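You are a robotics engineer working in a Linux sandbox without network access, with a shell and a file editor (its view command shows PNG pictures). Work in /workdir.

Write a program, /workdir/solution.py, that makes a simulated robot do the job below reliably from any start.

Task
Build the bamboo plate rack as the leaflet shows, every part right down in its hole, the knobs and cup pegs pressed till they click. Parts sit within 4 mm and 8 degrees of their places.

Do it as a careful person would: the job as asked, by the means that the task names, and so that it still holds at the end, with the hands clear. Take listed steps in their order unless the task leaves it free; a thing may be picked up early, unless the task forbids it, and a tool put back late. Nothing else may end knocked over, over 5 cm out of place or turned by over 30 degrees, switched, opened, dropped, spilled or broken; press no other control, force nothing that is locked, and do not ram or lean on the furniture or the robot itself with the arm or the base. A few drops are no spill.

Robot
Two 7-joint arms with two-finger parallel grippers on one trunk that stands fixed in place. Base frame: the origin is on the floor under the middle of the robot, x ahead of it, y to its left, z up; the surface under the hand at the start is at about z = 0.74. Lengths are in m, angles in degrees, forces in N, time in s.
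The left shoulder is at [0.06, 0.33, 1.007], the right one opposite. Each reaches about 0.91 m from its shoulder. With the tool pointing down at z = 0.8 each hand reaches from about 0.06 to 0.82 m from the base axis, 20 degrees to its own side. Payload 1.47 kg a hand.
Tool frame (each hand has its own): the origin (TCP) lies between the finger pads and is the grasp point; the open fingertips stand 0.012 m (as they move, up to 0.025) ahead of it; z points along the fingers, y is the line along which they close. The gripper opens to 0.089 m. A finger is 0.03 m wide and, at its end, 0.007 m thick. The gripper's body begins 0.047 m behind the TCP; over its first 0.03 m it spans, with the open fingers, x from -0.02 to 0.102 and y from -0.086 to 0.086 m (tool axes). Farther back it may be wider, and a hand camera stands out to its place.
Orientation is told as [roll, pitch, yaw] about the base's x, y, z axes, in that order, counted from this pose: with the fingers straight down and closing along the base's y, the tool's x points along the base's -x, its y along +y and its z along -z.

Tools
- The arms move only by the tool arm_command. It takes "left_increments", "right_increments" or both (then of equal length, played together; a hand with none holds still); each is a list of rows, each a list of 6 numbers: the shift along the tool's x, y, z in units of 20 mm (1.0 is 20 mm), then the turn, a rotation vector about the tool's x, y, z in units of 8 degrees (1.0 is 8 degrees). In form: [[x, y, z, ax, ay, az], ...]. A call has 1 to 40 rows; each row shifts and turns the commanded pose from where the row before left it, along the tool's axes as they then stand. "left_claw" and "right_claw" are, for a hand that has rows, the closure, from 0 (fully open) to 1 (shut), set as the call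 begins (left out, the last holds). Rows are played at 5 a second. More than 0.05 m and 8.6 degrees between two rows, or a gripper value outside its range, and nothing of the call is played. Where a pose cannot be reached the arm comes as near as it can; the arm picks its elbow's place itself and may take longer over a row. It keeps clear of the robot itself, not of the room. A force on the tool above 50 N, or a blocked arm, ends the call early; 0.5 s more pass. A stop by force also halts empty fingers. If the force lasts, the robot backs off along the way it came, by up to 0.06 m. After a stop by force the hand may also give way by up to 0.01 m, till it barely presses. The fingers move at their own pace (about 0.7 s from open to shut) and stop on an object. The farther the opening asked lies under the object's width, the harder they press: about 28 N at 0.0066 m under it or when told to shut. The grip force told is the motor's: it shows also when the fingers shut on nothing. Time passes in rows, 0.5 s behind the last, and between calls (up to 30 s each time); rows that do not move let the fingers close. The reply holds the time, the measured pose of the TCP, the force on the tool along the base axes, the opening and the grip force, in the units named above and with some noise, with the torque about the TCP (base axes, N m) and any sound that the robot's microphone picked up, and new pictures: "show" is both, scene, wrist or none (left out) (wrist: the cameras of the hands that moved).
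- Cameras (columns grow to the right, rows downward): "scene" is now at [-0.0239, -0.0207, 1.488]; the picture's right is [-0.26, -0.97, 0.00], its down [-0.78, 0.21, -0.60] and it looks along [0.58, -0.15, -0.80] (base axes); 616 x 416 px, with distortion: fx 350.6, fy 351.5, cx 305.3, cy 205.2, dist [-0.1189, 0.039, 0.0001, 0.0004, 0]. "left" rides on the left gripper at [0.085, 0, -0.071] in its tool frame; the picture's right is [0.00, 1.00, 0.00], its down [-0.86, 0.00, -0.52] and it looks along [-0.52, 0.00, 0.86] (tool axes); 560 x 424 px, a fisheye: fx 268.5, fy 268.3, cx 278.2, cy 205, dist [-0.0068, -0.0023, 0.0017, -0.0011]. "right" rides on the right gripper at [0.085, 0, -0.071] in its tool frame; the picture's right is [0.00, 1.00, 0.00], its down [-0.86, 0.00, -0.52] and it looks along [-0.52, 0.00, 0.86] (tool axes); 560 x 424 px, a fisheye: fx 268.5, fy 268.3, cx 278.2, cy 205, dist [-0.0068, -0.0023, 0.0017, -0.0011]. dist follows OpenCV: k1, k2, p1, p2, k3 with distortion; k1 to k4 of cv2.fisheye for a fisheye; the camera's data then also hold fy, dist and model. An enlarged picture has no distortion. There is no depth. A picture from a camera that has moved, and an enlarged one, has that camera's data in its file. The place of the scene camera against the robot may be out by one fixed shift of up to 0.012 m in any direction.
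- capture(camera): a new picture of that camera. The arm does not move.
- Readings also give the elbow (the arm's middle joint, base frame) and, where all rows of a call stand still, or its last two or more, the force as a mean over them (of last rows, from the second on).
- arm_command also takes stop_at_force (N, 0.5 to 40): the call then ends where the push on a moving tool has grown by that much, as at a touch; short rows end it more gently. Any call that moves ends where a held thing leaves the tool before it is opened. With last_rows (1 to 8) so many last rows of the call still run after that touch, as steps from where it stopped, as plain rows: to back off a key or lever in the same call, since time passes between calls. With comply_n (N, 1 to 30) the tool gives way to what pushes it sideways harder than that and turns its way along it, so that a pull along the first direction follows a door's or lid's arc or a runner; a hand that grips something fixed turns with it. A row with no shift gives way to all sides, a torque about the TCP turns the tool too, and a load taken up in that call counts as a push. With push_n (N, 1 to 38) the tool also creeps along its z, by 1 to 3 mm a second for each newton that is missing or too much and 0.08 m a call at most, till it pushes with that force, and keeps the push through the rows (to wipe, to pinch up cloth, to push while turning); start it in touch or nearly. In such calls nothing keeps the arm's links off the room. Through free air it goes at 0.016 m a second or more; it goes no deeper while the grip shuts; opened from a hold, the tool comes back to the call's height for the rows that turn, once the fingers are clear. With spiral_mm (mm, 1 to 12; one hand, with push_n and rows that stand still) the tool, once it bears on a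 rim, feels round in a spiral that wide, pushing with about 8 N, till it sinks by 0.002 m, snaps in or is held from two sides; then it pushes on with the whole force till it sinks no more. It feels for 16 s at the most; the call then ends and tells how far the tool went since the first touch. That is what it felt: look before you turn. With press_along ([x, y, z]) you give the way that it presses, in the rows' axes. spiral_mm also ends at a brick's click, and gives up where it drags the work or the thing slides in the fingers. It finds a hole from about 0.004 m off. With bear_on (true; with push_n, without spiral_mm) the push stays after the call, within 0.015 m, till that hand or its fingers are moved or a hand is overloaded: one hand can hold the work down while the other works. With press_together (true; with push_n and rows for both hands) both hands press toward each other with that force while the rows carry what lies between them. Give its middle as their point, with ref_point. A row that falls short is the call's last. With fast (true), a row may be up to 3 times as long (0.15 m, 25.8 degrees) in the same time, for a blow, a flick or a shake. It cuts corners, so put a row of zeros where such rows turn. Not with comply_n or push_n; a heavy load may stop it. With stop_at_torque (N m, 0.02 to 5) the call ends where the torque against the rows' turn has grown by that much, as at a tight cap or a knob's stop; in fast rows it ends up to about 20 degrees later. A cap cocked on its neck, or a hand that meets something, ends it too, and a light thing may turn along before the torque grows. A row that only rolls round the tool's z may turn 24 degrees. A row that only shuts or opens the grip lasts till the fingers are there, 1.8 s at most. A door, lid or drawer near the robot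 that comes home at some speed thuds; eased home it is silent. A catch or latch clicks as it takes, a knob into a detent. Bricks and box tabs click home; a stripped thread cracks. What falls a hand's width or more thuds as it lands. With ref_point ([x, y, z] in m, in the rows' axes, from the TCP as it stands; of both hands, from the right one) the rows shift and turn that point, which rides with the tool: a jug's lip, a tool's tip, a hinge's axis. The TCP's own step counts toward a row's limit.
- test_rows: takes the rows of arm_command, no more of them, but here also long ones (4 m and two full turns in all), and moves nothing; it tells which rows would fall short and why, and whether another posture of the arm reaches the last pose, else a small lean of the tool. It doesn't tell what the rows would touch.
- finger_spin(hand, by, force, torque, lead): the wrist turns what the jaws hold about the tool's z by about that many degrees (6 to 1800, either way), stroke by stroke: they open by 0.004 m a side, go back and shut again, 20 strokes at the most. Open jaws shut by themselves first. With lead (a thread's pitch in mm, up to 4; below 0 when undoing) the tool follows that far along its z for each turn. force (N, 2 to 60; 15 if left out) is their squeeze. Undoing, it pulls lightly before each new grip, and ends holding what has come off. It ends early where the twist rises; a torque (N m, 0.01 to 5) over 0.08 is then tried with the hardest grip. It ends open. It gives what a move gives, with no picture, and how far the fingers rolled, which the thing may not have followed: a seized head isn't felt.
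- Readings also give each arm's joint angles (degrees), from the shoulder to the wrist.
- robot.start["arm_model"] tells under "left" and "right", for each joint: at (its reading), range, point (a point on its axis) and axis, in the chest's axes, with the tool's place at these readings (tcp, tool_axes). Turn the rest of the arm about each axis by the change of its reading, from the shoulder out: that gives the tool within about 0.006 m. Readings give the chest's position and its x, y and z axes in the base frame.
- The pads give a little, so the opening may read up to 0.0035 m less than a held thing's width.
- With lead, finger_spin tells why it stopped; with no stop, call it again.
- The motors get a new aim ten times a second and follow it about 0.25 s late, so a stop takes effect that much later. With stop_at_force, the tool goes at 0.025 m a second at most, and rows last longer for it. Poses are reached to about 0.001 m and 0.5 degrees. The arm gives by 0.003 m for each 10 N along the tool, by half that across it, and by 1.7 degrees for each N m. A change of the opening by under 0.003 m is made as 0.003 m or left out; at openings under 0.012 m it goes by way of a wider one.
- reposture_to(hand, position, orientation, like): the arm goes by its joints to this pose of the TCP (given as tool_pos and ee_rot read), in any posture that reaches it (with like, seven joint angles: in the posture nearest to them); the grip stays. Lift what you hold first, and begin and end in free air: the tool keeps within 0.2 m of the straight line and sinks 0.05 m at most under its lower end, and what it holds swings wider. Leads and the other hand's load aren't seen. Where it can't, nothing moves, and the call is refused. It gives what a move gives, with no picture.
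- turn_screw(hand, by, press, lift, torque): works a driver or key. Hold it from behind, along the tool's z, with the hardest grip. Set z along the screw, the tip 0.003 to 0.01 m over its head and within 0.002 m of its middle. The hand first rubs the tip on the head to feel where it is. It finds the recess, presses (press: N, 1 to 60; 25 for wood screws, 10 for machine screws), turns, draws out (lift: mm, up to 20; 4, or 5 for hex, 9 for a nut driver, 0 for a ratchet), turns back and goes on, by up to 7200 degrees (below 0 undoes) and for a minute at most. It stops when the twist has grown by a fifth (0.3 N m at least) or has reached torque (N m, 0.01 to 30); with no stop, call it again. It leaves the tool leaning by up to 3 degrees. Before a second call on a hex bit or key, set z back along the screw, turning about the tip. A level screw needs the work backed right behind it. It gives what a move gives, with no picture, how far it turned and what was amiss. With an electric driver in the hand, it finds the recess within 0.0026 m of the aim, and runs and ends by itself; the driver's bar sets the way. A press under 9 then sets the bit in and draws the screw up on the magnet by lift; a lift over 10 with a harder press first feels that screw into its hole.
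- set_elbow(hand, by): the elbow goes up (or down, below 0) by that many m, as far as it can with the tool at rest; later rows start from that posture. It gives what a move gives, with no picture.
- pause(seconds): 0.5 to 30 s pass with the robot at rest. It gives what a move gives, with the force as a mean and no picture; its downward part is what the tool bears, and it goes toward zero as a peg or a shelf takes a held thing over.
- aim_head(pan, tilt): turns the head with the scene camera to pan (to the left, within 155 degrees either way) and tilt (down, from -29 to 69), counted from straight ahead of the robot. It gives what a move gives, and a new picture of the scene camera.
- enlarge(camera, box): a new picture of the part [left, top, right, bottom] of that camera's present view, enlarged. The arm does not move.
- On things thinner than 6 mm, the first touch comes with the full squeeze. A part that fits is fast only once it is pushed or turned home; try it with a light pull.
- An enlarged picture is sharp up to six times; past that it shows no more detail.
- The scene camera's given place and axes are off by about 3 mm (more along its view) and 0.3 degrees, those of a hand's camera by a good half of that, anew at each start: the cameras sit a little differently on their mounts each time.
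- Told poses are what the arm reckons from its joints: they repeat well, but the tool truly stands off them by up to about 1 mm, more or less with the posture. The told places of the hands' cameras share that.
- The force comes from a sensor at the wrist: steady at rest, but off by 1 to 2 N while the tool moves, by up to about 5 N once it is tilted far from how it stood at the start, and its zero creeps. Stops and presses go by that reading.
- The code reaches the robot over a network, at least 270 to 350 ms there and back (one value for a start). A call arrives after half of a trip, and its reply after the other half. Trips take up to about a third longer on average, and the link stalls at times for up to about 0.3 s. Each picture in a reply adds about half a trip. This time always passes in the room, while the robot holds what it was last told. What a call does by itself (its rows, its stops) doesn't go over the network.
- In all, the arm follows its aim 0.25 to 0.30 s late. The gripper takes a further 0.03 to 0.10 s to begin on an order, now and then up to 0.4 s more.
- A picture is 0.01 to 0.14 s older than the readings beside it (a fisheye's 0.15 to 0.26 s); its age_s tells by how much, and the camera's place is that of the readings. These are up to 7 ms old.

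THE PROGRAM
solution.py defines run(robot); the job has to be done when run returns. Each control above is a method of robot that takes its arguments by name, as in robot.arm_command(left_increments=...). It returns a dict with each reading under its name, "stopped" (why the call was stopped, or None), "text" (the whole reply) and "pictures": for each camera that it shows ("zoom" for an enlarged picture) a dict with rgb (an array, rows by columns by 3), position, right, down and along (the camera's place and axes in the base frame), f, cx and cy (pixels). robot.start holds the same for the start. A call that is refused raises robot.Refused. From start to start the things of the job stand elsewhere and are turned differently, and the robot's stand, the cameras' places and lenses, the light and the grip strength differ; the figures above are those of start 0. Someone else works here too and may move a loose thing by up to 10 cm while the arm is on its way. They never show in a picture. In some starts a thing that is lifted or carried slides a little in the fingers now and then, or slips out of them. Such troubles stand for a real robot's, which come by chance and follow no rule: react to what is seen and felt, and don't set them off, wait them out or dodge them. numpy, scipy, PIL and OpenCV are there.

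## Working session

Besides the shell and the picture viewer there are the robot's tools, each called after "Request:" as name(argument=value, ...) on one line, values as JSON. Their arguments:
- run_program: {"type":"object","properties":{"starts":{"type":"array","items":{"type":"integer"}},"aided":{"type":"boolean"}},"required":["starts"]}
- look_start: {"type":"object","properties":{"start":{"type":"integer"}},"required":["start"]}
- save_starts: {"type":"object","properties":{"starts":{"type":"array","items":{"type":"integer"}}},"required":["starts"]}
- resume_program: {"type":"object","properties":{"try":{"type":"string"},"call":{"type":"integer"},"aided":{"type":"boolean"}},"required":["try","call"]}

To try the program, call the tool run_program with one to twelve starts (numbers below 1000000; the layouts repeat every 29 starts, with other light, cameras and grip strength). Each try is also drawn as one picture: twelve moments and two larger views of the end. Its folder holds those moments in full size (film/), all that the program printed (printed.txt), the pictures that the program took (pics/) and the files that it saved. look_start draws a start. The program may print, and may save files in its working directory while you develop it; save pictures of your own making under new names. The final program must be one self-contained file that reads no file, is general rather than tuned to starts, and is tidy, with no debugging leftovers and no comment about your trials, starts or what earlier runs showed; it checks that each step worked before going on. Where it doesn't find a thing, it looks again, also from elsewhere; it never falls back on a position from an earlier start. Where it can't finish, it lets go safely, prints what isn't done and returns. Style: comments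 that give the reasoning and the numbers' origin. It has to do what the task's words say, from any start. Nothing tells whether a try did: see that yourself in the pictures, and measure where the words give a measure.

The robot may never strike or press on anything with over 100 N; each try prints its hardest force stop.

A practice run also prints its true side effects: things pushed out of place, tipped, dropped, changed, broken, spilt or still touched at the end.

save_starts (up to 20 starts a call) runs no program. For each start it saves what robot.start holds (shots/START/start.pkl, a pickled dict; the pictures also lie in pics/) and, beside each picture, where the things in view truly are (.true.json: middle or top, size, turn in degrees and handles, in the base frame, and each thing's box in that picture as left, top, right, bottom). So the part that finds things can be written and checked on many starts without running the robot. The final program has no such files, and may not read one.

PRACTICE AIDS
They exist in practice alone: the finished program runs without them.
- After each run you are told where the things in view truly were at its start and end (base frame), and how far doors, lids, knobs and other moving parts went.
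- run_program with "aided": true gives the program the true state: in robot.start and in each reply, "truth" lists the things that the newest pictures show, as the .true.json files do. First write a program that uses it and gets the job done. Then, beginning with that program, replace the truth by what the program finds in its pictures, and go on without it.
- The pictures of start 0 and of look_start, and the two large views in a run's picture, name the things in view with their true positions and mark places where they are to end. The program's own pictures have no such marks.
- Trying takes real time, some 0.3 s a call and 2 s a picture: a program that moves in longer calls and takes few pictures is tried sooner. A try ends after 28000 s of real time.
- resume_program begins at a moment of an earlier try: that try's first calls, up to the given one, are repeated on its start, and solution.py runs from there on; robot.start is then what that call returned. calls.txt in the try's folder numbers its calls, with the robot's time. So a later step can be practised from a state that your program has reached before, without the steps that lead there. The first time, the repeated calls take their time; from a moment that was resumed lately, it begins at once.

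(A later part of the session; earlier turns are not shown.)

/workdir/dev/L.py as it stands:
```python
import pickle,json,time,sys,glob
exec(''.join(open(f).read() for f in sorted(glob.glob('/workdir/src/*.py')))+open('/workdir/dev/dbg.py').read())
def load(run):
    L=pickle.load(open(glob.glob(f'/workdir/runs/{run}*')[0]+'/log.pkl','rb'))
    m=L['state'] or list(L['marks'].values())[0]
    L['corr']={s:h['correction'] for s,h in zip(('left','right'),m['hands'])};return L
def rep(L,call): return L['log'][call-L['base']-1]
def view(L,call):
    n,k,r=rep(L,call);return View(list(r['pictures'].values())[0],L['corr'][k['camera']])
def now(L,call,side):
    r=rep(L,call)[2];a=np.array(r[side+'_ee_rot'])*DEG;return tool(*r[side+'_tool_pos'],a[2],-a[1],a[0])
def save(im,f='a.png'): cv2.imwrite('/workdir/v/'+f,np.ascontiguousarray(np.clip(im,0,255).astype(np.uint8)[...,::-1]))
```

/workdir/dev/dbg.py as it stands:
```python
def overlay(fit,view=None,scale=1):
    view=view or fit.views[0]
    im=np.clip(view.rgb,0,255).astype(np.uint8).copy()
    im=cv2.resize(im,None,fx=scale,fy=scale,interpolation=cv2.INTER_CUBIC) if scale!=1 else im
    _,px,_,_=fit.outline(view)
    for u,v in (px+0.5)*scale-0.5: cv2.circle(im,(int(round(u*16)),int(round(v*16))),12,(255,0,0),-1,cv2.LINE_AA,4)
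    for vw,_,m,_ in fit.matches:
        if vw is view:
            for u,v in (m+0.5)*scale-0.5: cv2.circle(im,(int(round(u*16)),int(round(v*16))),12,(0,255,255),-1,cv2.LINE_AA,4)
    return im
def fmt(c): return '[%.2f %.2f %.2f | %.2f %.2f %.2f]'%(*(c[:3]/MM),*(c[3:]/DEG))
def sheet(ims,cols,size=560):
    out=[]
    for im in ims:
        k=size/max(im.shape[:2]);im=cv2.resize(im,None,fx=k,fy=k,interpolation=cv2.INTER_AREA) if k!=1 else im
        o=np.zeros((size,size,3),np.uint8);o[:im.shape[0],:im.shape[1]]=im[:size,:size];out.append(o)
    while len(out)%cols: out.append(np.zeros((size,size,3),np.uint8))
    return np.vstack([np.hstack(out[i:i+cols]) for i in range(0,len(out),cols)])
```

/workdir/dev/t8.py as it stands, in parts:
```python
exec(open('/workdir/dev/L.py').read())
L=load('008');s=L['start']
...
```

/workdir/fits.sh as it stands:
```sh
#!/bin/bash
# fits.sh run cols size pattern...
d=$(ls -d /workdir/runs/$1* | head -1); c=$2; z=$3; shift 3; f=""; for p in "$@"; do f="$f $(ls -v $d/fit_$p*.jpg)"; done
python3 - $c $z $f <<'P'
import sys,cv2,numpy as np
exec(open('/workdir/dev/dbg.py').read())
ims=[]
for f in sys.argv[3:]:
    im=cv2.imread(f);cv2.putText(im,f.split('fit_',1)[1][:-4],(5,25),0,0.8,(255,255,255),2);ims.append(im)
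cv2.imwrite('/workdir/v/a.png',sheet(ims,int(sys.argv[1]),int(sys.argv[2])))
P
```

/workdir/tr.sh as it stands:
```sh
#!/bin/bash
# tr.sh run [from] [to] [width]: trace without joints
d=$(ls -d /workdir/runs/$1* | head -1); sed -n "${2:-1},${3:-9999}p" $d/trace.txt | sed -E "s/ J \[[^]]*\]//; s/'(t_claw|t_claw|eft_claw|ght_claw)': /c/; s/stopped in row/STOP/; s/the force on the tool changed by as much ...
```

```bash
cd /workdir; ./tr.sh 010 1 400 235
```

```text
==== step 2 cup rail call 55
56 t=129.4 r n=2 [0.5708,-0.2438,0.9887] [-0.2,0.7,45.4] F [-0.2,-0.1,0.1] w 0.0275 0.2 c0.68 
57 t=132.1 r n=0 [0.3561,-0.1161,0.989] [-0.1,8.0,97.5] F [0.5,0.1,0.6] w 0.0275 0.1  
58 t=134.8 r n=9 [0.3553,-0.1163,0.7988] [0.0,8.0,97.5] F [-0.1,0.0,0.4] w 0.0435 0.0 c0.5 
59 enlarge camera: right,box: [128,49,428,349] 
    fit_059_1_sight hole [-0.51 -0.34 0.05 | 0.08 0.01 -0.09] sp [0.06 0.04 0.08 | 0.06 0.15 0.03] sup 1.00 sw -0.16 n=124 0.4s
60 t=136.7 r n=1 [0.3559,-0.1158,0.7911] [0.0,8.0,97.5] F [0.1,0.0,0.2] w 0.0435 0.0 c0.5 
61 t=138.6 r n=5 [0.3554,-0.1162,0.769] [0.0,8.0,97.5] F [0.2,-0.1,0.5] w 0.0435 0.1 at_force: 5,c0.5 
62 t=140.3 r n=3 [0.3552,-0.1165,0.7683] [-0.1,8.0,97.5] F [0.0,0.2,0.5] w 0.026 28.2 c1.0 
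63 t=142.2 r n=5 [0.3554,-0.1165,0.784] [-0.1,7.9,97.5] F [0.2,0.1,-0.5] w 0.026 27.8 c1.0 
64 enlarge camera: right,box: [130,54,430,354] 
    fit_064_2_fit_in_hand hole [0.29 0.30 -0.69 | -0.03 -0.04 0.11] sp [0.05 0.05 0.07 | 0.20 0.10 0.05] sup 1.00 sw -0.17 n=103 0.0s
    fit_064_3_fit_in_hand hole [0.37 0.31 -0.87 | -0.11 -0.09 0.10] sp [0.05 0.06 0.08 | 0.46 0.12 0.08] sup 1.00 sw -0.16 n=100 0.0s
65 t=145.3 r n=6 [0.3552,-0.1165,0.9418] [0.0,8.0,97.5] F [0.0,-0.1,-0.6] w 0.026 27.8 c1.0 
66 t=147.3 r n=0 [0.5692,-0.0937,0.9422] [-0.1,7.9,90.5] F [-0.1,0.0,-0.2] w 0.026 27.7  
67 t=148.8 r n=3 [0.5695,-0.0931,0.9329] [-0.1,7.9,90.5] F [0.2,0.3,-0.4] w 0.026 28.1 c1.0 
68 enlarge camera: right,box: [192,54,492,354] 
    fit_068_4_fit_in_hand hole [0.13 0.24 0.17 | -0.05 -0.18 0.14] sp [0.04 0.06 0.07 | 0.20 0.10 0.05] sup 1.00 sw -0.15 n=106 0.0s
    fit_068_5_fit_in_hand hole [0.15 0.24 0.17 | -0.18 -0.24 0.12] sp [0.05 0.06 0.07 | 0.46 0.11 0.08] sup 1.00 sw -0.15 n=110 0.1s
    fit_068_6_put hole [-0.23 -0.06 -0.01 | 0.06 -0.02 0.00] sp [0.08 0.05 0.14 | 0.06 0.08 0.04] sup 0.99 sw -0.22 n=252 0.0s
69 t=150.9 r n=3 [0.5694,-0.094,0.9251] [-0.1,7.9,90.5] F [0.0,-0.2,-0.3] w 0.026 28.0 c1.0 
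70 t=155.3 r n=18 [0.5695,-0.0933,0.897] [-0.1,8.0,90.5] F [0.0,0.1,0.5] w 0.026 28.1 at_force: 4,c1.0 STOP 18 (right hand): the force on the tool changed by as much as was asked; the commanded pose now lies on the rows line,as far alo
71 t=156.9 r n=3 [0.5695,-0.0933,0.897] [-0.1,8.0,90.5] F [0.2,0.2,0.4] w 0.0364 0.1 c0.59 
72 t=158.8 r n=5 [0.5698,-0.0934,0.9273] [-0.1,8.0,90.5] F [0.1,0.0,0.4] w 0.0364 0.1 c0.59 
73 enlarge camera: right,box: [130,46,430,346] 
    fit_073_7_put hole [-0.07 -0.08 -0.13 | -0.01 0.29 -0.08] sp [0.20 0.04 0.08 | 0.07 0.72 0.03] sup 1.00 sw -0.15 n=129 0.0s
==== step 3 knob call 73
74 t=168.3 r n=0 [0.3639,-0.3563,0.8802] [-0.1,0.0,-29.9] F [-0.1,0.1,0.1] w 0.0364 0.1  
75 t=170.2 r n=5 [0.364,-0.3565,0.8005] [-0.1,0.0,-29.9] F [0.1,0.0,0.3] w 0.0423 0.0 c0.53 
76 enlarge camera: right,box: [235,182,329,276] 
    fit_076_8_sight knob [0.46 1.51 -0.07 | 0.00 -0.02 0.00] sp [0.19 0.10 0.29 | 0.14 0.15 0.00] sup 0.99 sw -0.17 n=281 0.1s
77 t=171.9 r n=1 [0.364,-0.3543,0.7927] [-0.2,0.0,-29.9] F [0.1,0.4,0.4] w 0.0423 0.1 c0.53 
78 t=174.0 r n=6 [0.3649,-0.3547,0.7664] [-0.1,0.0,-30.0] F [-0.1,0.0,0.2] w 0.0423 0.1 at_force: 5,c0.53 
79 t=175.9 r n=3 [0.3649,-0.3548,0.7666] [-0.1,-0.1,-30.0] F [-0.2,0.0,0.3] w 0.024 28.3 c1.0 
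80 t=177.7 r n=5 [0.3649,-0.3547,0.7818] [-0.1,-0.1,-30.0] F [0.2,0.2,0.3] w 0.024 27.9 c1.0 
81 enlarge camera: right,box: [235,231,325,321] 
    fit_081_9_fit_in_hand knob [0.08 -0.28 0.15 | -0.08 -0.02 -0.00] sp [0.14 0.03 0.14 | 0.18 0.20 0.20] sup 1.00 sw -0.25 n=234 0.0s
    fit_081_10_fit_in_hand knob [-0.93 -0.31 1.51 | -0.35 -2.63 -0.01] sp [0.90 0.05 0.89 | 0.32 0.88 0.30] sup 1.00 sw 0.02 n=238 0.1s
82 t=179.7 r n=1 [0.3645,-0.3547,0.8018] [-0.1,-0.1,-29.9] F [0.0,-0.1,0.1] w 0.024 27.6 c1.0 
83 t=182.0 r n=0 [0.4235,-0.1928,0.8853] [-0.6,-0.5,-14.7] F [0.1,-0.1,0.4] w 0.024 27.7  
      miss [-0.01 -1.20 0.42 | -0.06 -0.05 -0.21]
84 t=184.4 r n=0 [0.568,0.0554,0.9431] [0.0,0.0,0.6] F [-0.4,0.4,0.1] w 0.024 27.9  
      miss [0.46 -1.02 0.63 | 0.06 0.02 -0.08]
85 t=186.7 r n=3 [0.5684,0.0566,0.9436] [0.0,0.0,0.7] F [0.0,0.2,0.3] w 0.024 27.7 c1.0 
86 enlarge camera: right,box: [184,117,374,307] 
    fit_086_11_fit_in_hand knob [-0.17 -0.13 -0.12 | -0.04 0.01 -0.00] sp [0.14 0.05 0.15 | 0.19 0.20 0.20] sup 0.67 sw -0.28 n=89 0.0s
    fit_086_12_fit_in_hand knob [-2.06 -0.12 1.61 | -0.11 2.88 -0.00] sp [0.92 0.06 0.93 | 0.37 1.26 0.30] sup 0.73 sw -0.14 n=97 0.1s
    fit_086_13_put hole [-0.26 0.24 0.15 | -0.01 0.00 0.23] sp [0.17 0.08 0.25 | 0.10 0.10 0.14] sup 0.93 sw -0.10 n=50 0.0s
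87 t=189.2 r n=5 [0.5678,0.0566,0.9228] [0.0,0.0,0.7] F [-0.1,0.0,0.3] w 0.024 27.7 c1.0 
88 t=192.1 r n=10 [0.5684,0.0574,0.912] [-0.1,0.0,0.7] F [-0.1,0.1,0.9] w 0.024 27.7 at_force: 4,c1.0 STOP 10 (right hand): the force on the tool changed by as much as was asked; the commanded pose now lies on the rows line,as far alon
89 t=194.2 r n=8 [0.5684,0.0577,0.912] [0.1,-0.3,0.7] F [-0.4,-0.2,1.0] w 0.024 28.2 at_force: 5,c1.0 STOP 6 (right hand): the force on the tool changed by as much as was asked; the commanded pose now lies on the rows line,as far along
90 t=195.5 r n=2 [0.5684,0.0576,0.912] [0.1,-0.3,0.7] F [-0.3,-0.2,0.8] w 0.024 28.0 c1.0 
91 t=197.5 r n=8 [0.5683,0.0574,0.912] [0.1,-0.3,0.7] F [0.0,0.1,1.1] w 0.024 28.2 at_force: 5,c1.0 STOP 6 (right hand): the force on the tool changed by as much as was asked; the commanded pose now lies on the rows line,as far along a
92 t=198.8 r n=2 [0.5683,0.0574,0.912] [0.1,-0.3,0.7] F [0.0,0.0,0.9] w 0.024 27.8 c1.0 
93 t=201.0 r n=8 [0.5685,0.0576,0.912] [0.1,-0.3,0.7] F [-0.1,0.0,1.0] w 0.024 28.5 at_force: 5,c1.0 STOP 7 (right hand): the force on the tool changed by as much as was asked; the commanded pose now lies on the rows line,as far along 
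94 t=202.2 r n=2 [0.5681,0.0569,0.912] [0.1,-0.3,0.7] F [-0.1,0.3,0.6] w 0.024 28.0 c1.0 
95 t=204.4 r n=8 [0.5684,0.0579,0.9121] [0.2,-0.5,0.7] F [0.1,-0.1,1.0] w 0.024 28.2 at_force: 5,c1.0 STOP 7 (right hand): the force on the tool changed by as much as was asked; the commanded pose now lies on the rows line,as far along
96 t=205.7 r n=2 [0.5684,0.0563,0.9121] [0.3,0.0,0.7] F [0.0,0.2,0.8] w 0.024 27.9 c1.0 
97 t=207.3 r n=3 [0.568,0.0564,0.9119] [-0.2,0.1,0.7] F [-0.2,0.1,0.5] w 0.034 0.1 c0.62 
98 t=209.2 r n=5 [0.5679,0.0574,0.9463] [0.0,0.0,0.7] F [-0.1,0.1,0.4] w 0.034 0.0 c0.62 
99 enlarge camera: right,box: [232,183,322,273] 
    fit_099_14_put knob [0.12 -0.23 -0.32 | -0.06 -0.12 0.00] sp [0.46 0.06 0.67 | 0.34 0.88 0.30] sup 0.73 sw -0.10 n=213 0.1s
==== step 4 knob call 99
100 t=212.3 r n=1 [0.5675,0.0571,0.9597] [-0.1,0.0,0.7] F [0.0,0.1,0.1] w 0.034 0.0 c0.62 
      miss [0.60 0.22 0.54 | 0.09 -0.00 0.04]
101 t=219.0 r n=0 [0.4164,-0.4179,0.9601] [0.0,0.1,14.8] F [0.4,0.1,0.1] w 0.034 0.2  
102 t=221.5 r n=8 [0.4164,-0.418,0.8007] [0.0,0.1,14.9] F [0.2,0.0,0.3] w 0.042 0.2 c0.53 
103 enlarge camera: right,box: [227,175,329,277] 
    fit_103_15_sight knob [0.10 1.99 -0.08 | 0.00 -0.01 0.00] sp [0.20 0.07 0.29 | 0.14 0.15 0.00] sup 0.92 sw -0.22 n=249 0.1s
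104 t=223.2 r n=1 [0.4159,-0.4156,0.7925] [0.0,0.1,14.9] F [0.1,0.5,0.8] w 0.042 0.0 c0.53 
105 t=225.3 r n=6 [0.4156,-0.4157,0.7664] [0.0,0.1,14.8] F [-0.1,0.4,0.1] w 0.042 0.0 at_force: 5,c0.53 
106 t=226.9 r n=3 [0.4156,-0.4157,0.7666] [0.0,0.1,14.8] F [-0.1,0.4,0.1] w 0.0231 27.8 c1.0 
107 t=228.8 r n=5 [0.4163,-0.4158,0.7821] [0.0,0.1,14.8] F [0.1,0.4,-0.1] w 0.0231 28.1 c1.0 
108 enlarge camera: right,box: [235,233,325,323] 
    fit_108_16_fit_in_hand knob [-0.05 0.31 0.01 | 0.02 0.02 -0.00] sp [0.14 0.04 0.14 | 0.19 0.20 0.20] sup 0.92 sw -0.33 n=184 0.0s
    fit_108_17_fit_in_hand knob [-1.59 0.38 1.31 | 0.38 1.56 -0.00] sp [0.91 0.06 0.89 | 0.38 1.11 0.30] sup 0.91 sw -0.13 n=187 0.1s
109 t=230.9 r n=2 [0.4157,-0.4158,0.8213] [0.0,0.1,14.8] F [-0.1,0.3,0.1] w 0.0231 27.9 c1.0 
110 t=232.3 r n=0 [0.3904,-0.3448,0.8805] [0.3,-0.2,30.4] F [0.0,0.4,0.3] w 0.0231 27.6  
111 t=235.0 r n=0 [0.5709,-0.2439,0.9436] [-0.2,0.1,45.6] F [0.3,0.3,0.0] w 0.0231 27.8  
112 t=237.3 r n=3 [0.5714,-0.2433,0.9437] [-0.2,0.1,45.6] F [0.1,0.1,0.2] w 0.0231 27.6 c1.0 
113 enlarge camera: right,box: [184,118,374,308] 
    fit_113_18_fit_in_hand knob [-0.14 0.10 -0.09 | 0.03 -0.04 -0.00] sp [0.14 0.05 0.14 | 0.19 0.20 0.20] sup 0.92 sw -0.26 n=105 0.0s
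    fit_113_19_fit_in_hand knob [-0.92 0.14 0.99 | 0.20 -2.37 0.00] sp [0.94 0.07 0.90 | 0.43 1.21 0.30] sup 0.93 sw -0.04 n=110 0.0s
    fit_113_20_put hole [-0.58 -0.41 0.04 | -0.00 -0.00 -0.00] sp [0.22 0.25 0.40 | 0.10 0.10 0.50] sup 0.96 sw 0.24 n=24 0.0s
114 t=239.8 r n=5 [0.5706,-0.2439,0.9233] [-0.2,0.1,45.6] F [0.1,0.1,0.1] w 0.0231 27.9 c1.0 
115 t=242.6 r n=10 [0.571,-0.2441,0.9115] [-0.2,0.1,45.6] F [0.2,0.2,1.2] w 0.0231 27.9 at_force: 4,c1.0 STOP 10 (right hand): the force on the tool changed by as much as was asked; the commanded pose now lies on the rows line,as far a
116 t=244.7 r n=8 [0.5715,-0.2437,0.9115] [-0.3,-0.1,45.6] F [0.0,0.5,0.9] w 0.0231 28.1 at_force: 5,c1.0 STOP 6 (right hand): the force on the tool changed by as much as was asked; the commanded pose now lies on the rows line,as far a
117 t=245.9 r n=2 [0.5715,-0.2438,0.9115] [0.1,0.2,45.6] F [-0.2,0.6,0.1] w 0.0231 27.4 c1.0 
118 t=247.8 r n=8 [0.5709,-0.2436,0.9114] [0.0,0.0,45.7] F [-0.2,0.3,0.9] w 0.0231 27.7 at_force: 5,c1.0 STOP 5 (right hand): the force on the tool changed by as much as was asked; the commanded pose now lies on the rows line,as far al
119 t=249.1 r n=2 [0.571,-0.2436,0.9114] [0.0,0.0,45.7] F [-0.1,0.3,0.9] w 0.0231 28.5 c1.0 
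120 t=251.0 r n=8 [0.5716,-0.2439,0.9113] [0.1,0.0,45.7] F [0.2,0.2,1.3] w 0.0231 27.8 at_force: 5,c1.0 STOP 6 (right hand): the force on the tool changed by as much as was asked; the commanded pose now lies on the rows line,as far alo
121 t=252.3 r n=2 [0.5705,-0.2445,0.9114] [0.0,0.0,45.7] F [0.3,0.6,-0.2] w 0.0231 27.6 c1.0 
122 t=254.2 r n=8 [0.5718,-0.2442,0.9116] [0.1,0.0,45.7] F [-0.2,0.6,1.1] w 0.0231 28.0 at_force: 5,c1.0 STOP 5 (right hand): the force on the tool changed by as much as was asked; the commanded pose now lies on the rows line,as far al
123 t=255.4 r n=2 [0.5704,-0.2439,0.9116] [0.0,0.0,45.7] F [-0.1,0.3,0.4] w 0.0231 27.9 c1.0 
124 t=257.1 r n=3 [0.5704,-0.2439,0.9116] [0.0,0.0,45.7] F [0.0,0.3,0.1] w 0.0343 0.0 c0.62 
125 t=259.0 r n=5 [0.5706,-0.2441,0.9448] [0.0,0.0,45.7] F [-0.3,0.4,-0.2] w 0.0343 0.1 c0.62 
126 enlarge camera: right,box: [235,188,325,278] 
    fit_126_21_put knob [-0.07 0.04 0.52 | -0.35 -0.46 0.00] sp [0.32 0.33 0.65 | 0.67 0.65 0.30] sup 0.80 sw -0.08 n=236 0.1s
==== step 5 cup peg call 126
127 t=263.8 r n=1 [0.5704,-0.2443,0.961] [0.0,0.0,45.7] F [-0.2,0.5,0.3] w 0.0343 0.1 c0.62 
128 t=270.0 r n=0 [0.478,-0.4124,0.9616] [-0.2,-8.1,-60.1] F [0.0,0.8,0.3] w 0.0343 0.1  
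      miss [0.74 0.36 -0.13 | 0.21 -0.10 0.10]
129 t=272.1 r n=6 [0.4773,-0.4128,0.8623] [-0.2,-8.1,-60.2] F [-0.2,0.0,0.3] w 0.0316 0.0 c0.64 
      miss [0.75 -0.45 -0.05 | 0.23 -0.10 0.20]
130 enlarge camera: right,box: [216,136,342,262] 
    fit_130_22_sight wood [0.95 -0.19 -0.02 | 0.02 -0.01 0.00] sp [0.19 0.30 0.29 | 0.13 0.09 0.00] sup 0.97 sw -0.14 n=189 0.1s
131 t=273.8 r n=1 [0.4788,-0.4131,0.854] [-0.2,-8.1,-60.2] F [-0.1,0.6,0.2] w 0.0316 0.1 c0.64 
132 t=277.0 r n=12 [0.4788,-0.4134,0.7951] [-0.2,-8.1,-60.2] F [-0.1,0.4,0.3] w 0.0316 0.0 at_force: 5,c0.64 
133 t=278.9 r n=3 [0.479,-0.4131,0.7952] [-0.1,-8.0,-59.9] F [-0.1,0.5,-0.1] w 0.0139 28.1 c1.0 
134 t=281.2 r n=7 [0.4792,-0.4134,0.8243] [-0.1,-8.0,-59.9] F [0.0,0.3,0.1] w 0.0139 27.6 c1.0 
      miss [0.09 0.18 1.10 | 0.10 -0.02 -0.10]
135 enlarge camera: right,box: [213,223,347,357] 
    fit_135_23_fit_in_hand wood [0.47 -0.06 0.37 | 0.03 0.11 -0.01] sp [0.17 0.10 0.18 | 0.18 0.20 0.20] sup 0.56 sw 0.12 n=19 0.0s
    fit_135_24_fit_in_hand wood [0.85 -0.11 1.36 | 0.04 -0.30 -0.00] sp [1.26 0.14 1.48 | 0.33 2.69 0.30] sup 0.94 sw -0.12 n=32 0.1s
136 t=284.4 r n=5 [0.4784,-0.4129,0.962] [-0.1,-7.9,-59.9] F [0.1,0.4,-0.4] w 0.0139 28.2 c1.0 
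      miss [0.92 -0.31 0.89 | 0.08 0.09 -0.07]
137 t=288.2 r n=0 [0.5094,-0.2293,0.9736] [0.2,6.0,-179.8] F [-0.1,0.3,0.2] w 0.0139 27.4  
138 t=291.9 r n=0 [0.568,0.0001,0.9627] [0.1,-7.9,60.8] F [-0.4,0.6,0.2] w 0.0136 27.6  
139 t=293.4 r n=3 [0.5678,-0.0,0.9493] [0.1,-7.9,60.9] F [-0.1,0.3,0.1] w 0.0136 28.0 c1.0 
140 enlarge camera: right,box: [156,113,396,353] 
    fit_140_25_fit_in_hand wood [0.02 -0.00 0.02 | 0.00 0.00 -0.00] sp [0.17 0.11 0.18 | 0.18 0.20 0.20] sup 0.29 sw -0.17 n=14 0.0s
    fit_140_26_fit_in_hand wood [0.22 -0.01 2.96 | -0.23 -10.71 0.00] sp [1.22 0.17 0.88 | 0.30 1.00 0.30] sup 0.59 sw -0.07 n=44 0.0s
    fit_140_27_put hole [0.80 0.67 -0.22 | 0.01 0.00 -0.32] sp [0.10 0.10 0.19 | 0.10 0.10 0.09] sup 1.00 sw -0.15 n=60 0.0s
141 t=295.7 r n=4 [0.5697,0.0027,0.9385] [-0.3,3.2,60.5] F [0.0,0.5,-0.2] w 0.0136 27.9 c1.0 
142 t=298.1 r n=13 [0.5704,0.0028,0.9296] [-0.3,3.1,60.5] F [0.0,0.7,0.3] w 0.0136 28.0 at_force: 4,c1.0 STOP 8 (right hand): the force on the tool changed by as much as was asked; the commanded pose now lies on the rows line,as far al
143 t=300.1 r n=8 [0.5705,0.0028,0.9296] [-0.3,3.1,60.5] F [-0.2,0.4,0.9] w 0.0136 27.6 at_force: 5,c1.0 STOP 6 (right hand): the force on the tool changed by as much as was asked; the commanded pose now lies on the rows line,as far al
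144 t=301.4 r n=2 [0.5705,0.0028,0.9296] [-0.3,3.1,60.5] F [-0.3,0.4,0.6] w 0.0136 27.7 c1.0 
145 t=303.3 r n=8 [0.5704,0.0023,0.9296] [-0.2,3.1,60.5] F [-0.3,0.4,0.4] w 0.0136 27.9 at_force: 5,c1.0 STOP 5 (right hand): the force on the tool changed by as much as was asked; the commanded pose now lies on the rows line,as far al
146 t=304.6 r n=2 [0.5702,0.0025,0.9296] [-0.3,3.1,60.5] F [-0.3,0.5,0.0] w 0.0136 28.0 c1.0 
147 t=306.6 r n=8 [0.5707,0.0028,0.9296] [-0.4,3.0,60.5] F [-0.4,0.2,1.0] w 0.0136 27.8 at_force: 5,c1.0 STOP 6 (right hand): the force on the tool changed by as much as was asked; the commanded pose now lies on the rows line,as far al
148 t=307.9 r n=2 [0.5699,0.0026,0.9293] [-0.4,3.0,60.5] F [0.0,0.4,0.4] w 0.0136 27.7 c1.0 
149 t=309.8 r n=8 [0.5707,0.0026,0.9295] [-0.4,3.0,60.5] F [0.0,0.3,0.4] w 0.0136 27.7 at_force: 5,c1.0 STOP 6 (right hand): the force on the tool changed by as much as was asked; the commanded pose now lies on the rows line,as far alo
150 t=311.1 r n=2 [0.5707,0.0026,0.9295] [-0.4,3.0,60.5] F [-0.2,0.3,0.3] w 0.0136 27.6 c1.0 
151 t=312.8 r n=3 [0.5695,0.0025,0.9293] [-0.4,3.0,60.5] F [0.0,0.1,-0.1] w 0.0236 0.1 c0.73 heard: thud
152 t=315.2 r n=8 [0.5696,0.0026,0.9909] [-0.4,2.9,60.5] F [-0.1,0.7,0.0] w 0.0236 0.0 c0.73 
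153 enlarge camera: right,box: [232,167,324,259] 
    fit_153_28_put wood [0.13 0.03 9.31 | -0.77 0.33 -0.00] sp [0.29 0.43 1.15 | 0.52 0.33 0.30] sup 0.13 sw 0.01 n=34 0.0s
==== step 6 cup peg call 153
154 t=321.4 r n=0 [0.4556,-0.1981,0.9456] [4.4,2.1,178.8] F [0.1,0.4,0.1] w 0.0236 0.0  
155 t=325.2 r n=0 [0.4791,-0.3536,0.8826] [0.1,-7.8,-59.9] F [-0.2,0.3,0.0] w 0.0236 0.1  
156 t=326.7 r n=3 [0.4794,-0.3532,0.8626] [0.1,-7.8,-59.9] F [-0.3,0.2,0.2] w 0.0316 0.1 c0.64 
157 enlarge camera: right,box: [215,136,339,260] 
    fit_157_29_sight wood [0.18 -0.08 -0.03 | 0.02 0.00 0.00] sp [0.18 0.30 0.29 | 0.13 0.09 0.00] sup 0.98 sw -0.15 n=192 0.1s
158 t=328.4 r n=1 [0.4787,-0.3538,0.8539] [0.1,-7.8,-60.0] F [-0.2,0.6,0.1] w 0.0316 0.1 c0.64 
159 t=331.6 r n=12 [0.4794,-0.3536,0.795] [0.1,-7.8,-60.0] F [-0.3,0.4,-0.3] w 0.0316 0.1 at_force: 5,c0.64 
160 t=333.5 r n=3 [0.4793,-0.3537,0.7947] [0.1,-7.8,-60.0] F [-0.4,0.3,-0.3] w 0.0139 27.8 c1.0 
161 t=335.8 r n=7 [0.479,-0.3536,0.8247] [0.1,-7.8,-60.0] F [-0.4,0.1,0.0] w 0.0139 28.0 c1.0 
162 enlarge camera: right,box: [212,222,348,358] 
    fit_162_30_fit_in_hand wood [0.45 -0.03 0.35 | 0.02 0.10 -0.00] sp [0.17 0.10 0.18 | 0.18 0.20 0.20] sup 0.40 sw 0.13 n=14 0.0s
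    fit_162_31_fit_in_hand wood [2.45 -0.08 2.98 | -0.01 -11.78 -0.00] sp [0.90 0.13 0.78 | 0.26 1.03 0.30] sup 0.78 sw 0.09 n=51 0.1s
163 t=338.9 r n=5 [0.4788,-0.3531,0.9629] [0.1,-7.8,-59.9] F [0.0,0.6,-0.2] w 0.0139 27.5 c1.0 
164 t=345.1 r n=0 [0.5714,-0.0576,0.9636] [-0.1,3.7,60.4] F [0.1,0.1,-0.3] w 0.0139 28.0  
165 t=346.6 r n=3 [0.5716,-0.058,0.9512] [-0.1,3.7,60.4] F [0.0,0.4,-0.2] w 0.0139 27.8 c1.0 
166 enlarge camera: right,box: [170,123,384,337] 
    fit_166_32_fit_in_hand wood [-0.04 0.03 -0.02 | -0.06 -0.05 -0.00] sp [0.17 0.12 0.19 | 0.18 0.19 0.20] sup 0.44 sw -0.12 n=21 0.0s
    fit_166_33_fit_in_hand wood [5.30 0.05 4.79 | -0.08 4.45 0.00] sp [1.38 0.21 1.18 | 0.34 1.27 0.30] sup 0.39 sw -0.24 n=30 0.0s
    fit_166_34_put hole [-0.12 -0.28 0.16 | 0.01 0.00 -0.00] sp [0.08 0.07 0.20 | 0.10 0.10 0.09] sup 1.00 sw -0.15 n=64 0.0s
167 t=348.9 r n=4 [0.5714,-0.0581,0.937] [-0.1,3.7,60.4] F [-0.4,0.6,0.0] w 0.0139 28.0 c1.0 
168 t=351.3 r n=13 [0.5717,-0.0581,0.9287] [-0.1,3.7,60.4] F [-0.4,0.5,0.4] w 0.0139 28.5 at_force: 4,c1.0 STOP 8 (right hand): the force on the tool changed by as much as was asked; the commanded pose now lies on the rows line,as far 
169 t=353.3 r n=8 [0.572,-0.0579,0.9287] [-0.1,3.7,60.4] F [-0.3,0.4,0.9] w 0.0139 27.8 at_force: 5,c1.0 STOP 6 (right hand): the force on the tool changed by as much as was asked; the commanded pose now lies on the rows line,as far al
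170 t=354.6 r n=2 [0.5719,-0.0577,0.9286] [-0.1,3.7,60.4] F [-0.1,0.6,0.1] w 0.0139 28.3 c1.0 
171 t=356.5 r n=8 [0.5719,-0.0585,0.9286] [-0.1,3.7,60.4] F [-0.4,0.6,0.4] w 0.0139 27.8 at_force: 5,c1.0 STOP 6 (right hand): the force on the tool changed by as much as was asked; the commanded pose now lies on the rows line,as far a
172 t=357.8 r n=2 [0.5706,-0.0581,0.9287] [-0.1,3.7,60.4] F [0.0,0.5,0.2] w 0.0139 28.9 c1.0 
173 t=359.7 r n=8 [0.5718,-0.0579,0.9287] [-0.1,3.7,60.4] F [-0.1,0.4,0.4] w 0.0139 27.4 at_force: 5,c1.0 STOP 5 (right hand): the force on the tool changed by as much as was asked; the commanded pose now lies on the rows line,as far a
174 t=361.0 r n=2 [0.5718,-0.0578,0.9287] [-0.1,3.7,60.4] F [-0.1,0.3,0.2] w 0.0139 28.7 c1.0 
175 t=362.9 r n=8 [0.5723,-0.0577,0.9287] [-0.1,3.7,60.4] F [-0.1,0.6,0.3] w 0.0139 28.0 at_force: 5,c1.0 STOP 6 (right hand): the force on the tool changed by as much as was asked; the commanded pose now lies on the rows line,as far a
176 t=364.2 r n=2 [0.5706,-0.0585,0.9288] [-0.1,3.7,60.4] F [0.1,0.9,0.2] w 0.0139 28.0 c1.0 
177 t=365.9 r n=3 [0.5706,-0.0585,0.9287] [-0.1,3.7,60.4] F [0.0,0.8,-0.2] w 0.0236 0.1 c0.73 heard: thud
178 t=368.3 r n=8 [0.5712,-0.0584,0.9921] [-0.1,3.7,60.4] F [-0.2,0.7,0.1] w 0.0236 0.1 c0.73 
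179 enlarge camera: right,box: [236,165,326,255] 
    fit_179_35_put wood [0.25 0.08 8.14 | -0.30 0.05 -0.00] sp [0.34 0.43 1.51 | 0.86 0.74 0.30] sup 0.04 sw -0.05 n=12 0.0s
```

View /workdir/runs/010_start0/film.png

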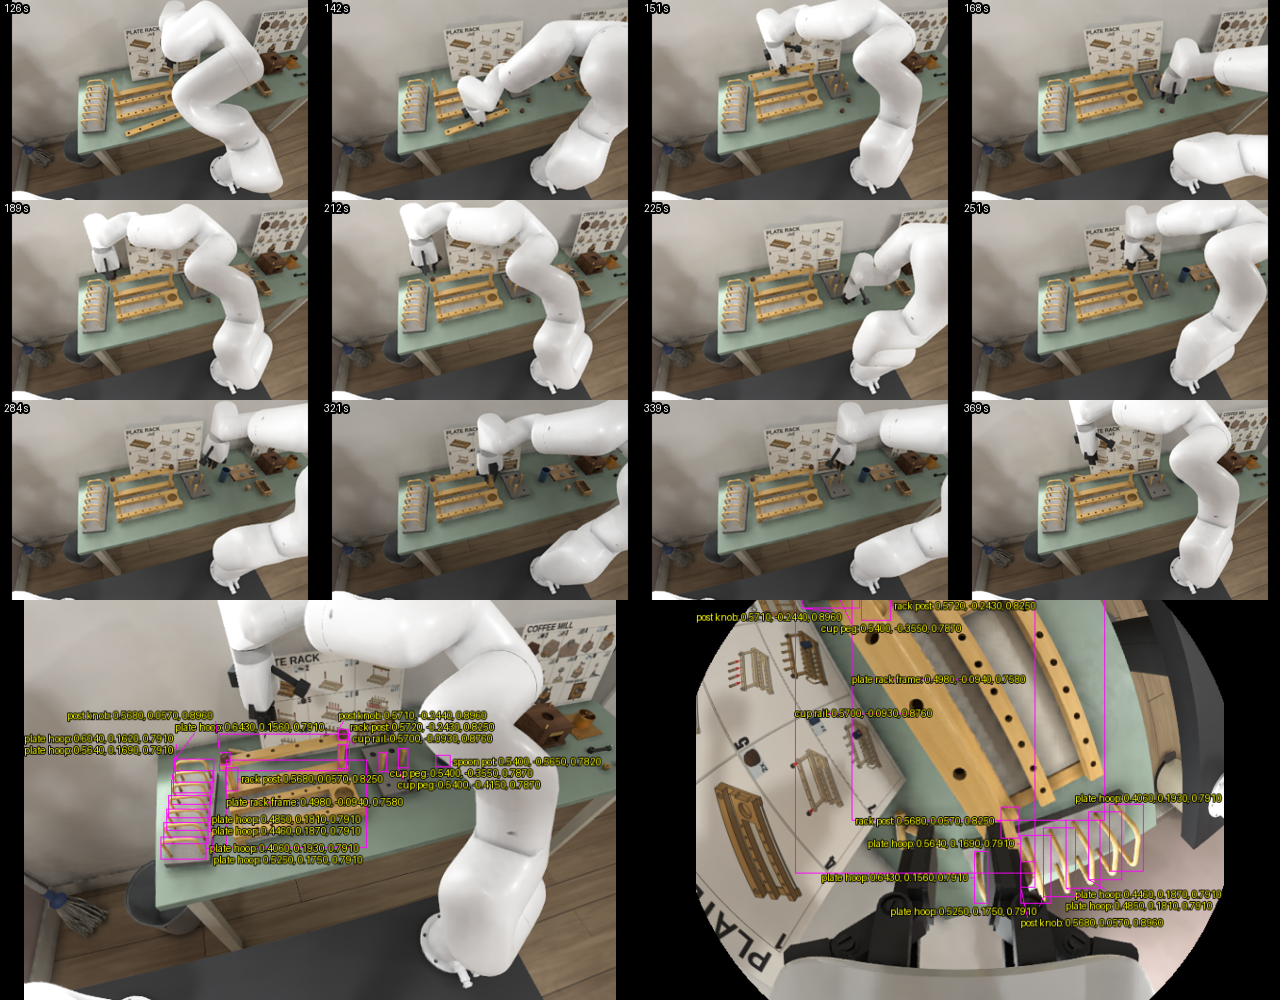

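```bash
cd /workdir && ./fits.sh 010 3 620 130_22 135_23 140_25 140_26 162_30 162_31
```

```text
(no output)
```

View /workdir/v/a.png

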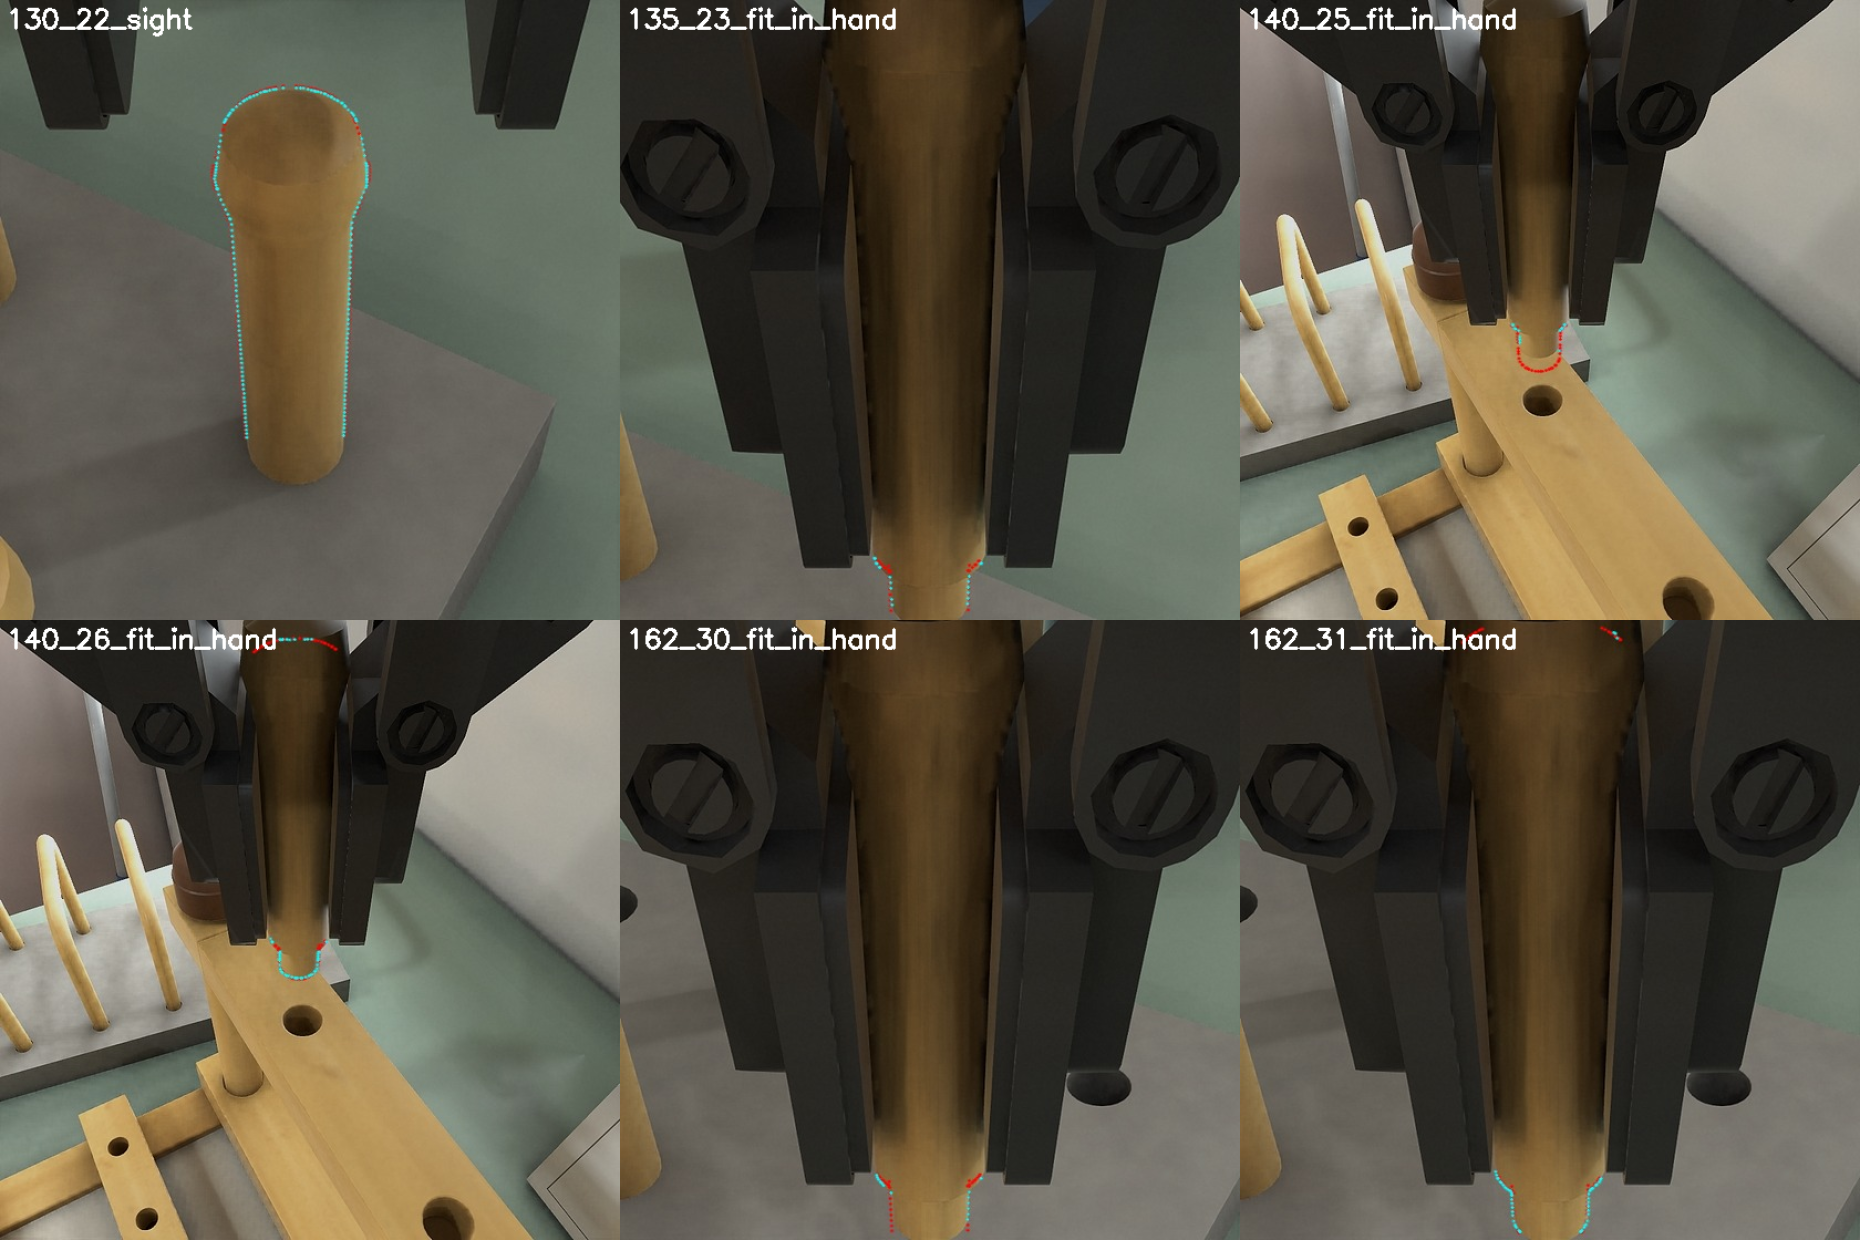

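```bash
cd /workdir && python3 - <<'P'
import json
seen=set()
for s in range(6):
  for c in ['scene','left','right']:
    for t in json.load(open(f'shots/{s}/pics/000_{c}.true.json'))['things']:
        if t['name'] not in seen: seen.add(t['name']);print(t)
P
cat > dev/t9.py <<'P'
exec(open('/workdir/dev/L.py').read())
L=load('010')
for c in (130,135,140,153):
    r=rep(L,c)[2]
    print(c,[(t['name'],t['centre'],t.get('size')) for t in r.get('truth',[]) if 'peg' in t['name']])
ims=[]
for c in (130,157,140,166):
    v=view(L,c);ims.append(v.rgb[::-1,::-1])
save(sheet([i.astype(np.uint8) for i in ims],2,900))
P
python3 dev/t9.py
```

```text
{'name': 'plate rack frame', 'centre': [0.498, -0.094, 0.758], 'size': [0.34, 0.18, 0.036], 'yaw': -89.0, 'tilt': 0, 'foot_top_z': [0.74, 0.776], 'box': [210, 166, 356, 257]}
{'name': 'plate hoop', 'centre': [0.406, 0.193, 0.791], 'size': [0.008, 0.09, 0.093], 'yaw': -9.0, 'tilt': 0, 'foot_top_z': [0.744, 0.837], 'box': [142, 246, 189, 269]}
{'name': 'cup rail', 'centre': [0.356, -0.116, 0.748], 'size': [0.33, 0.026, 0.016], 'yaw': -82.0, 'tilt': 0, 'foot_top_z': [0.74, 0.756], 'box': [235, 228, 369, 287]}
{'name': 'rack post', 'centre': [0.6, -0.355, 0.813], 'size': [0.018, 0.018, 0.135], 'yaw': -90.0, 'tilt': 0, 'foot_top_z': [0.746, 0.881], 'box': [360, 127, 371, 163]}
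{'name': 'spoon pot', 'centre': [0.54, -0.565, 0.782], 'size': [0.05, 0.05, 0.085], 'yaw': 54.0, 'tilt': 0, 'foot_top_z': [0.74, 0.825], 'box': [428, 139, 455, 173]}
{'name': 'post knob', 'centre': [0.416, -0.416, 0.751], 'size': [0.024, 0.024, 0.022], 'yaw': -123.0, 'tilt': 0, 'foot_top_z': [0.74, 0.762], 'box': [404, 203, 414, 214]}
{'name': 'cup peg', 'centre': [0.54, -0.355, 0.787], 'size': [0.017, 0.017, 0.076], 'yaw': -90.0, 'tilt': 0, 'foot_top_z': [0.749, 0.825], 'box': [369, 158, 377, 178]}
130 [('cup peg', [0.54, -0.355, 0.787], [0.017, 0.017, 0.076]), ('cup peg', [0.54, -0.415, 0.787], [0.017, 0.017, 0.076])]
135 [('cup peg', [0.54, -0.355, 0.787], [0.017, 0.017, 0.076]), ('cup peg', [0.54, -0.415, 0.787], [0.017, 0.017, 0.076])]
140 [('cup peg', [0.54, -0.355, 0.787], [0.017, 0.017, 0.076]), ('cup peg', [0.54, -0.415, 0.787], [0.017, 0.017, 0.076])]
153 [('cup peg', [0.54, -0.355, 0.787], [0.017, 0.017, 0.076]), ('cup peg', [0.54, -0.415, 0.787], [0.017, 0.017, 0.076])]
```

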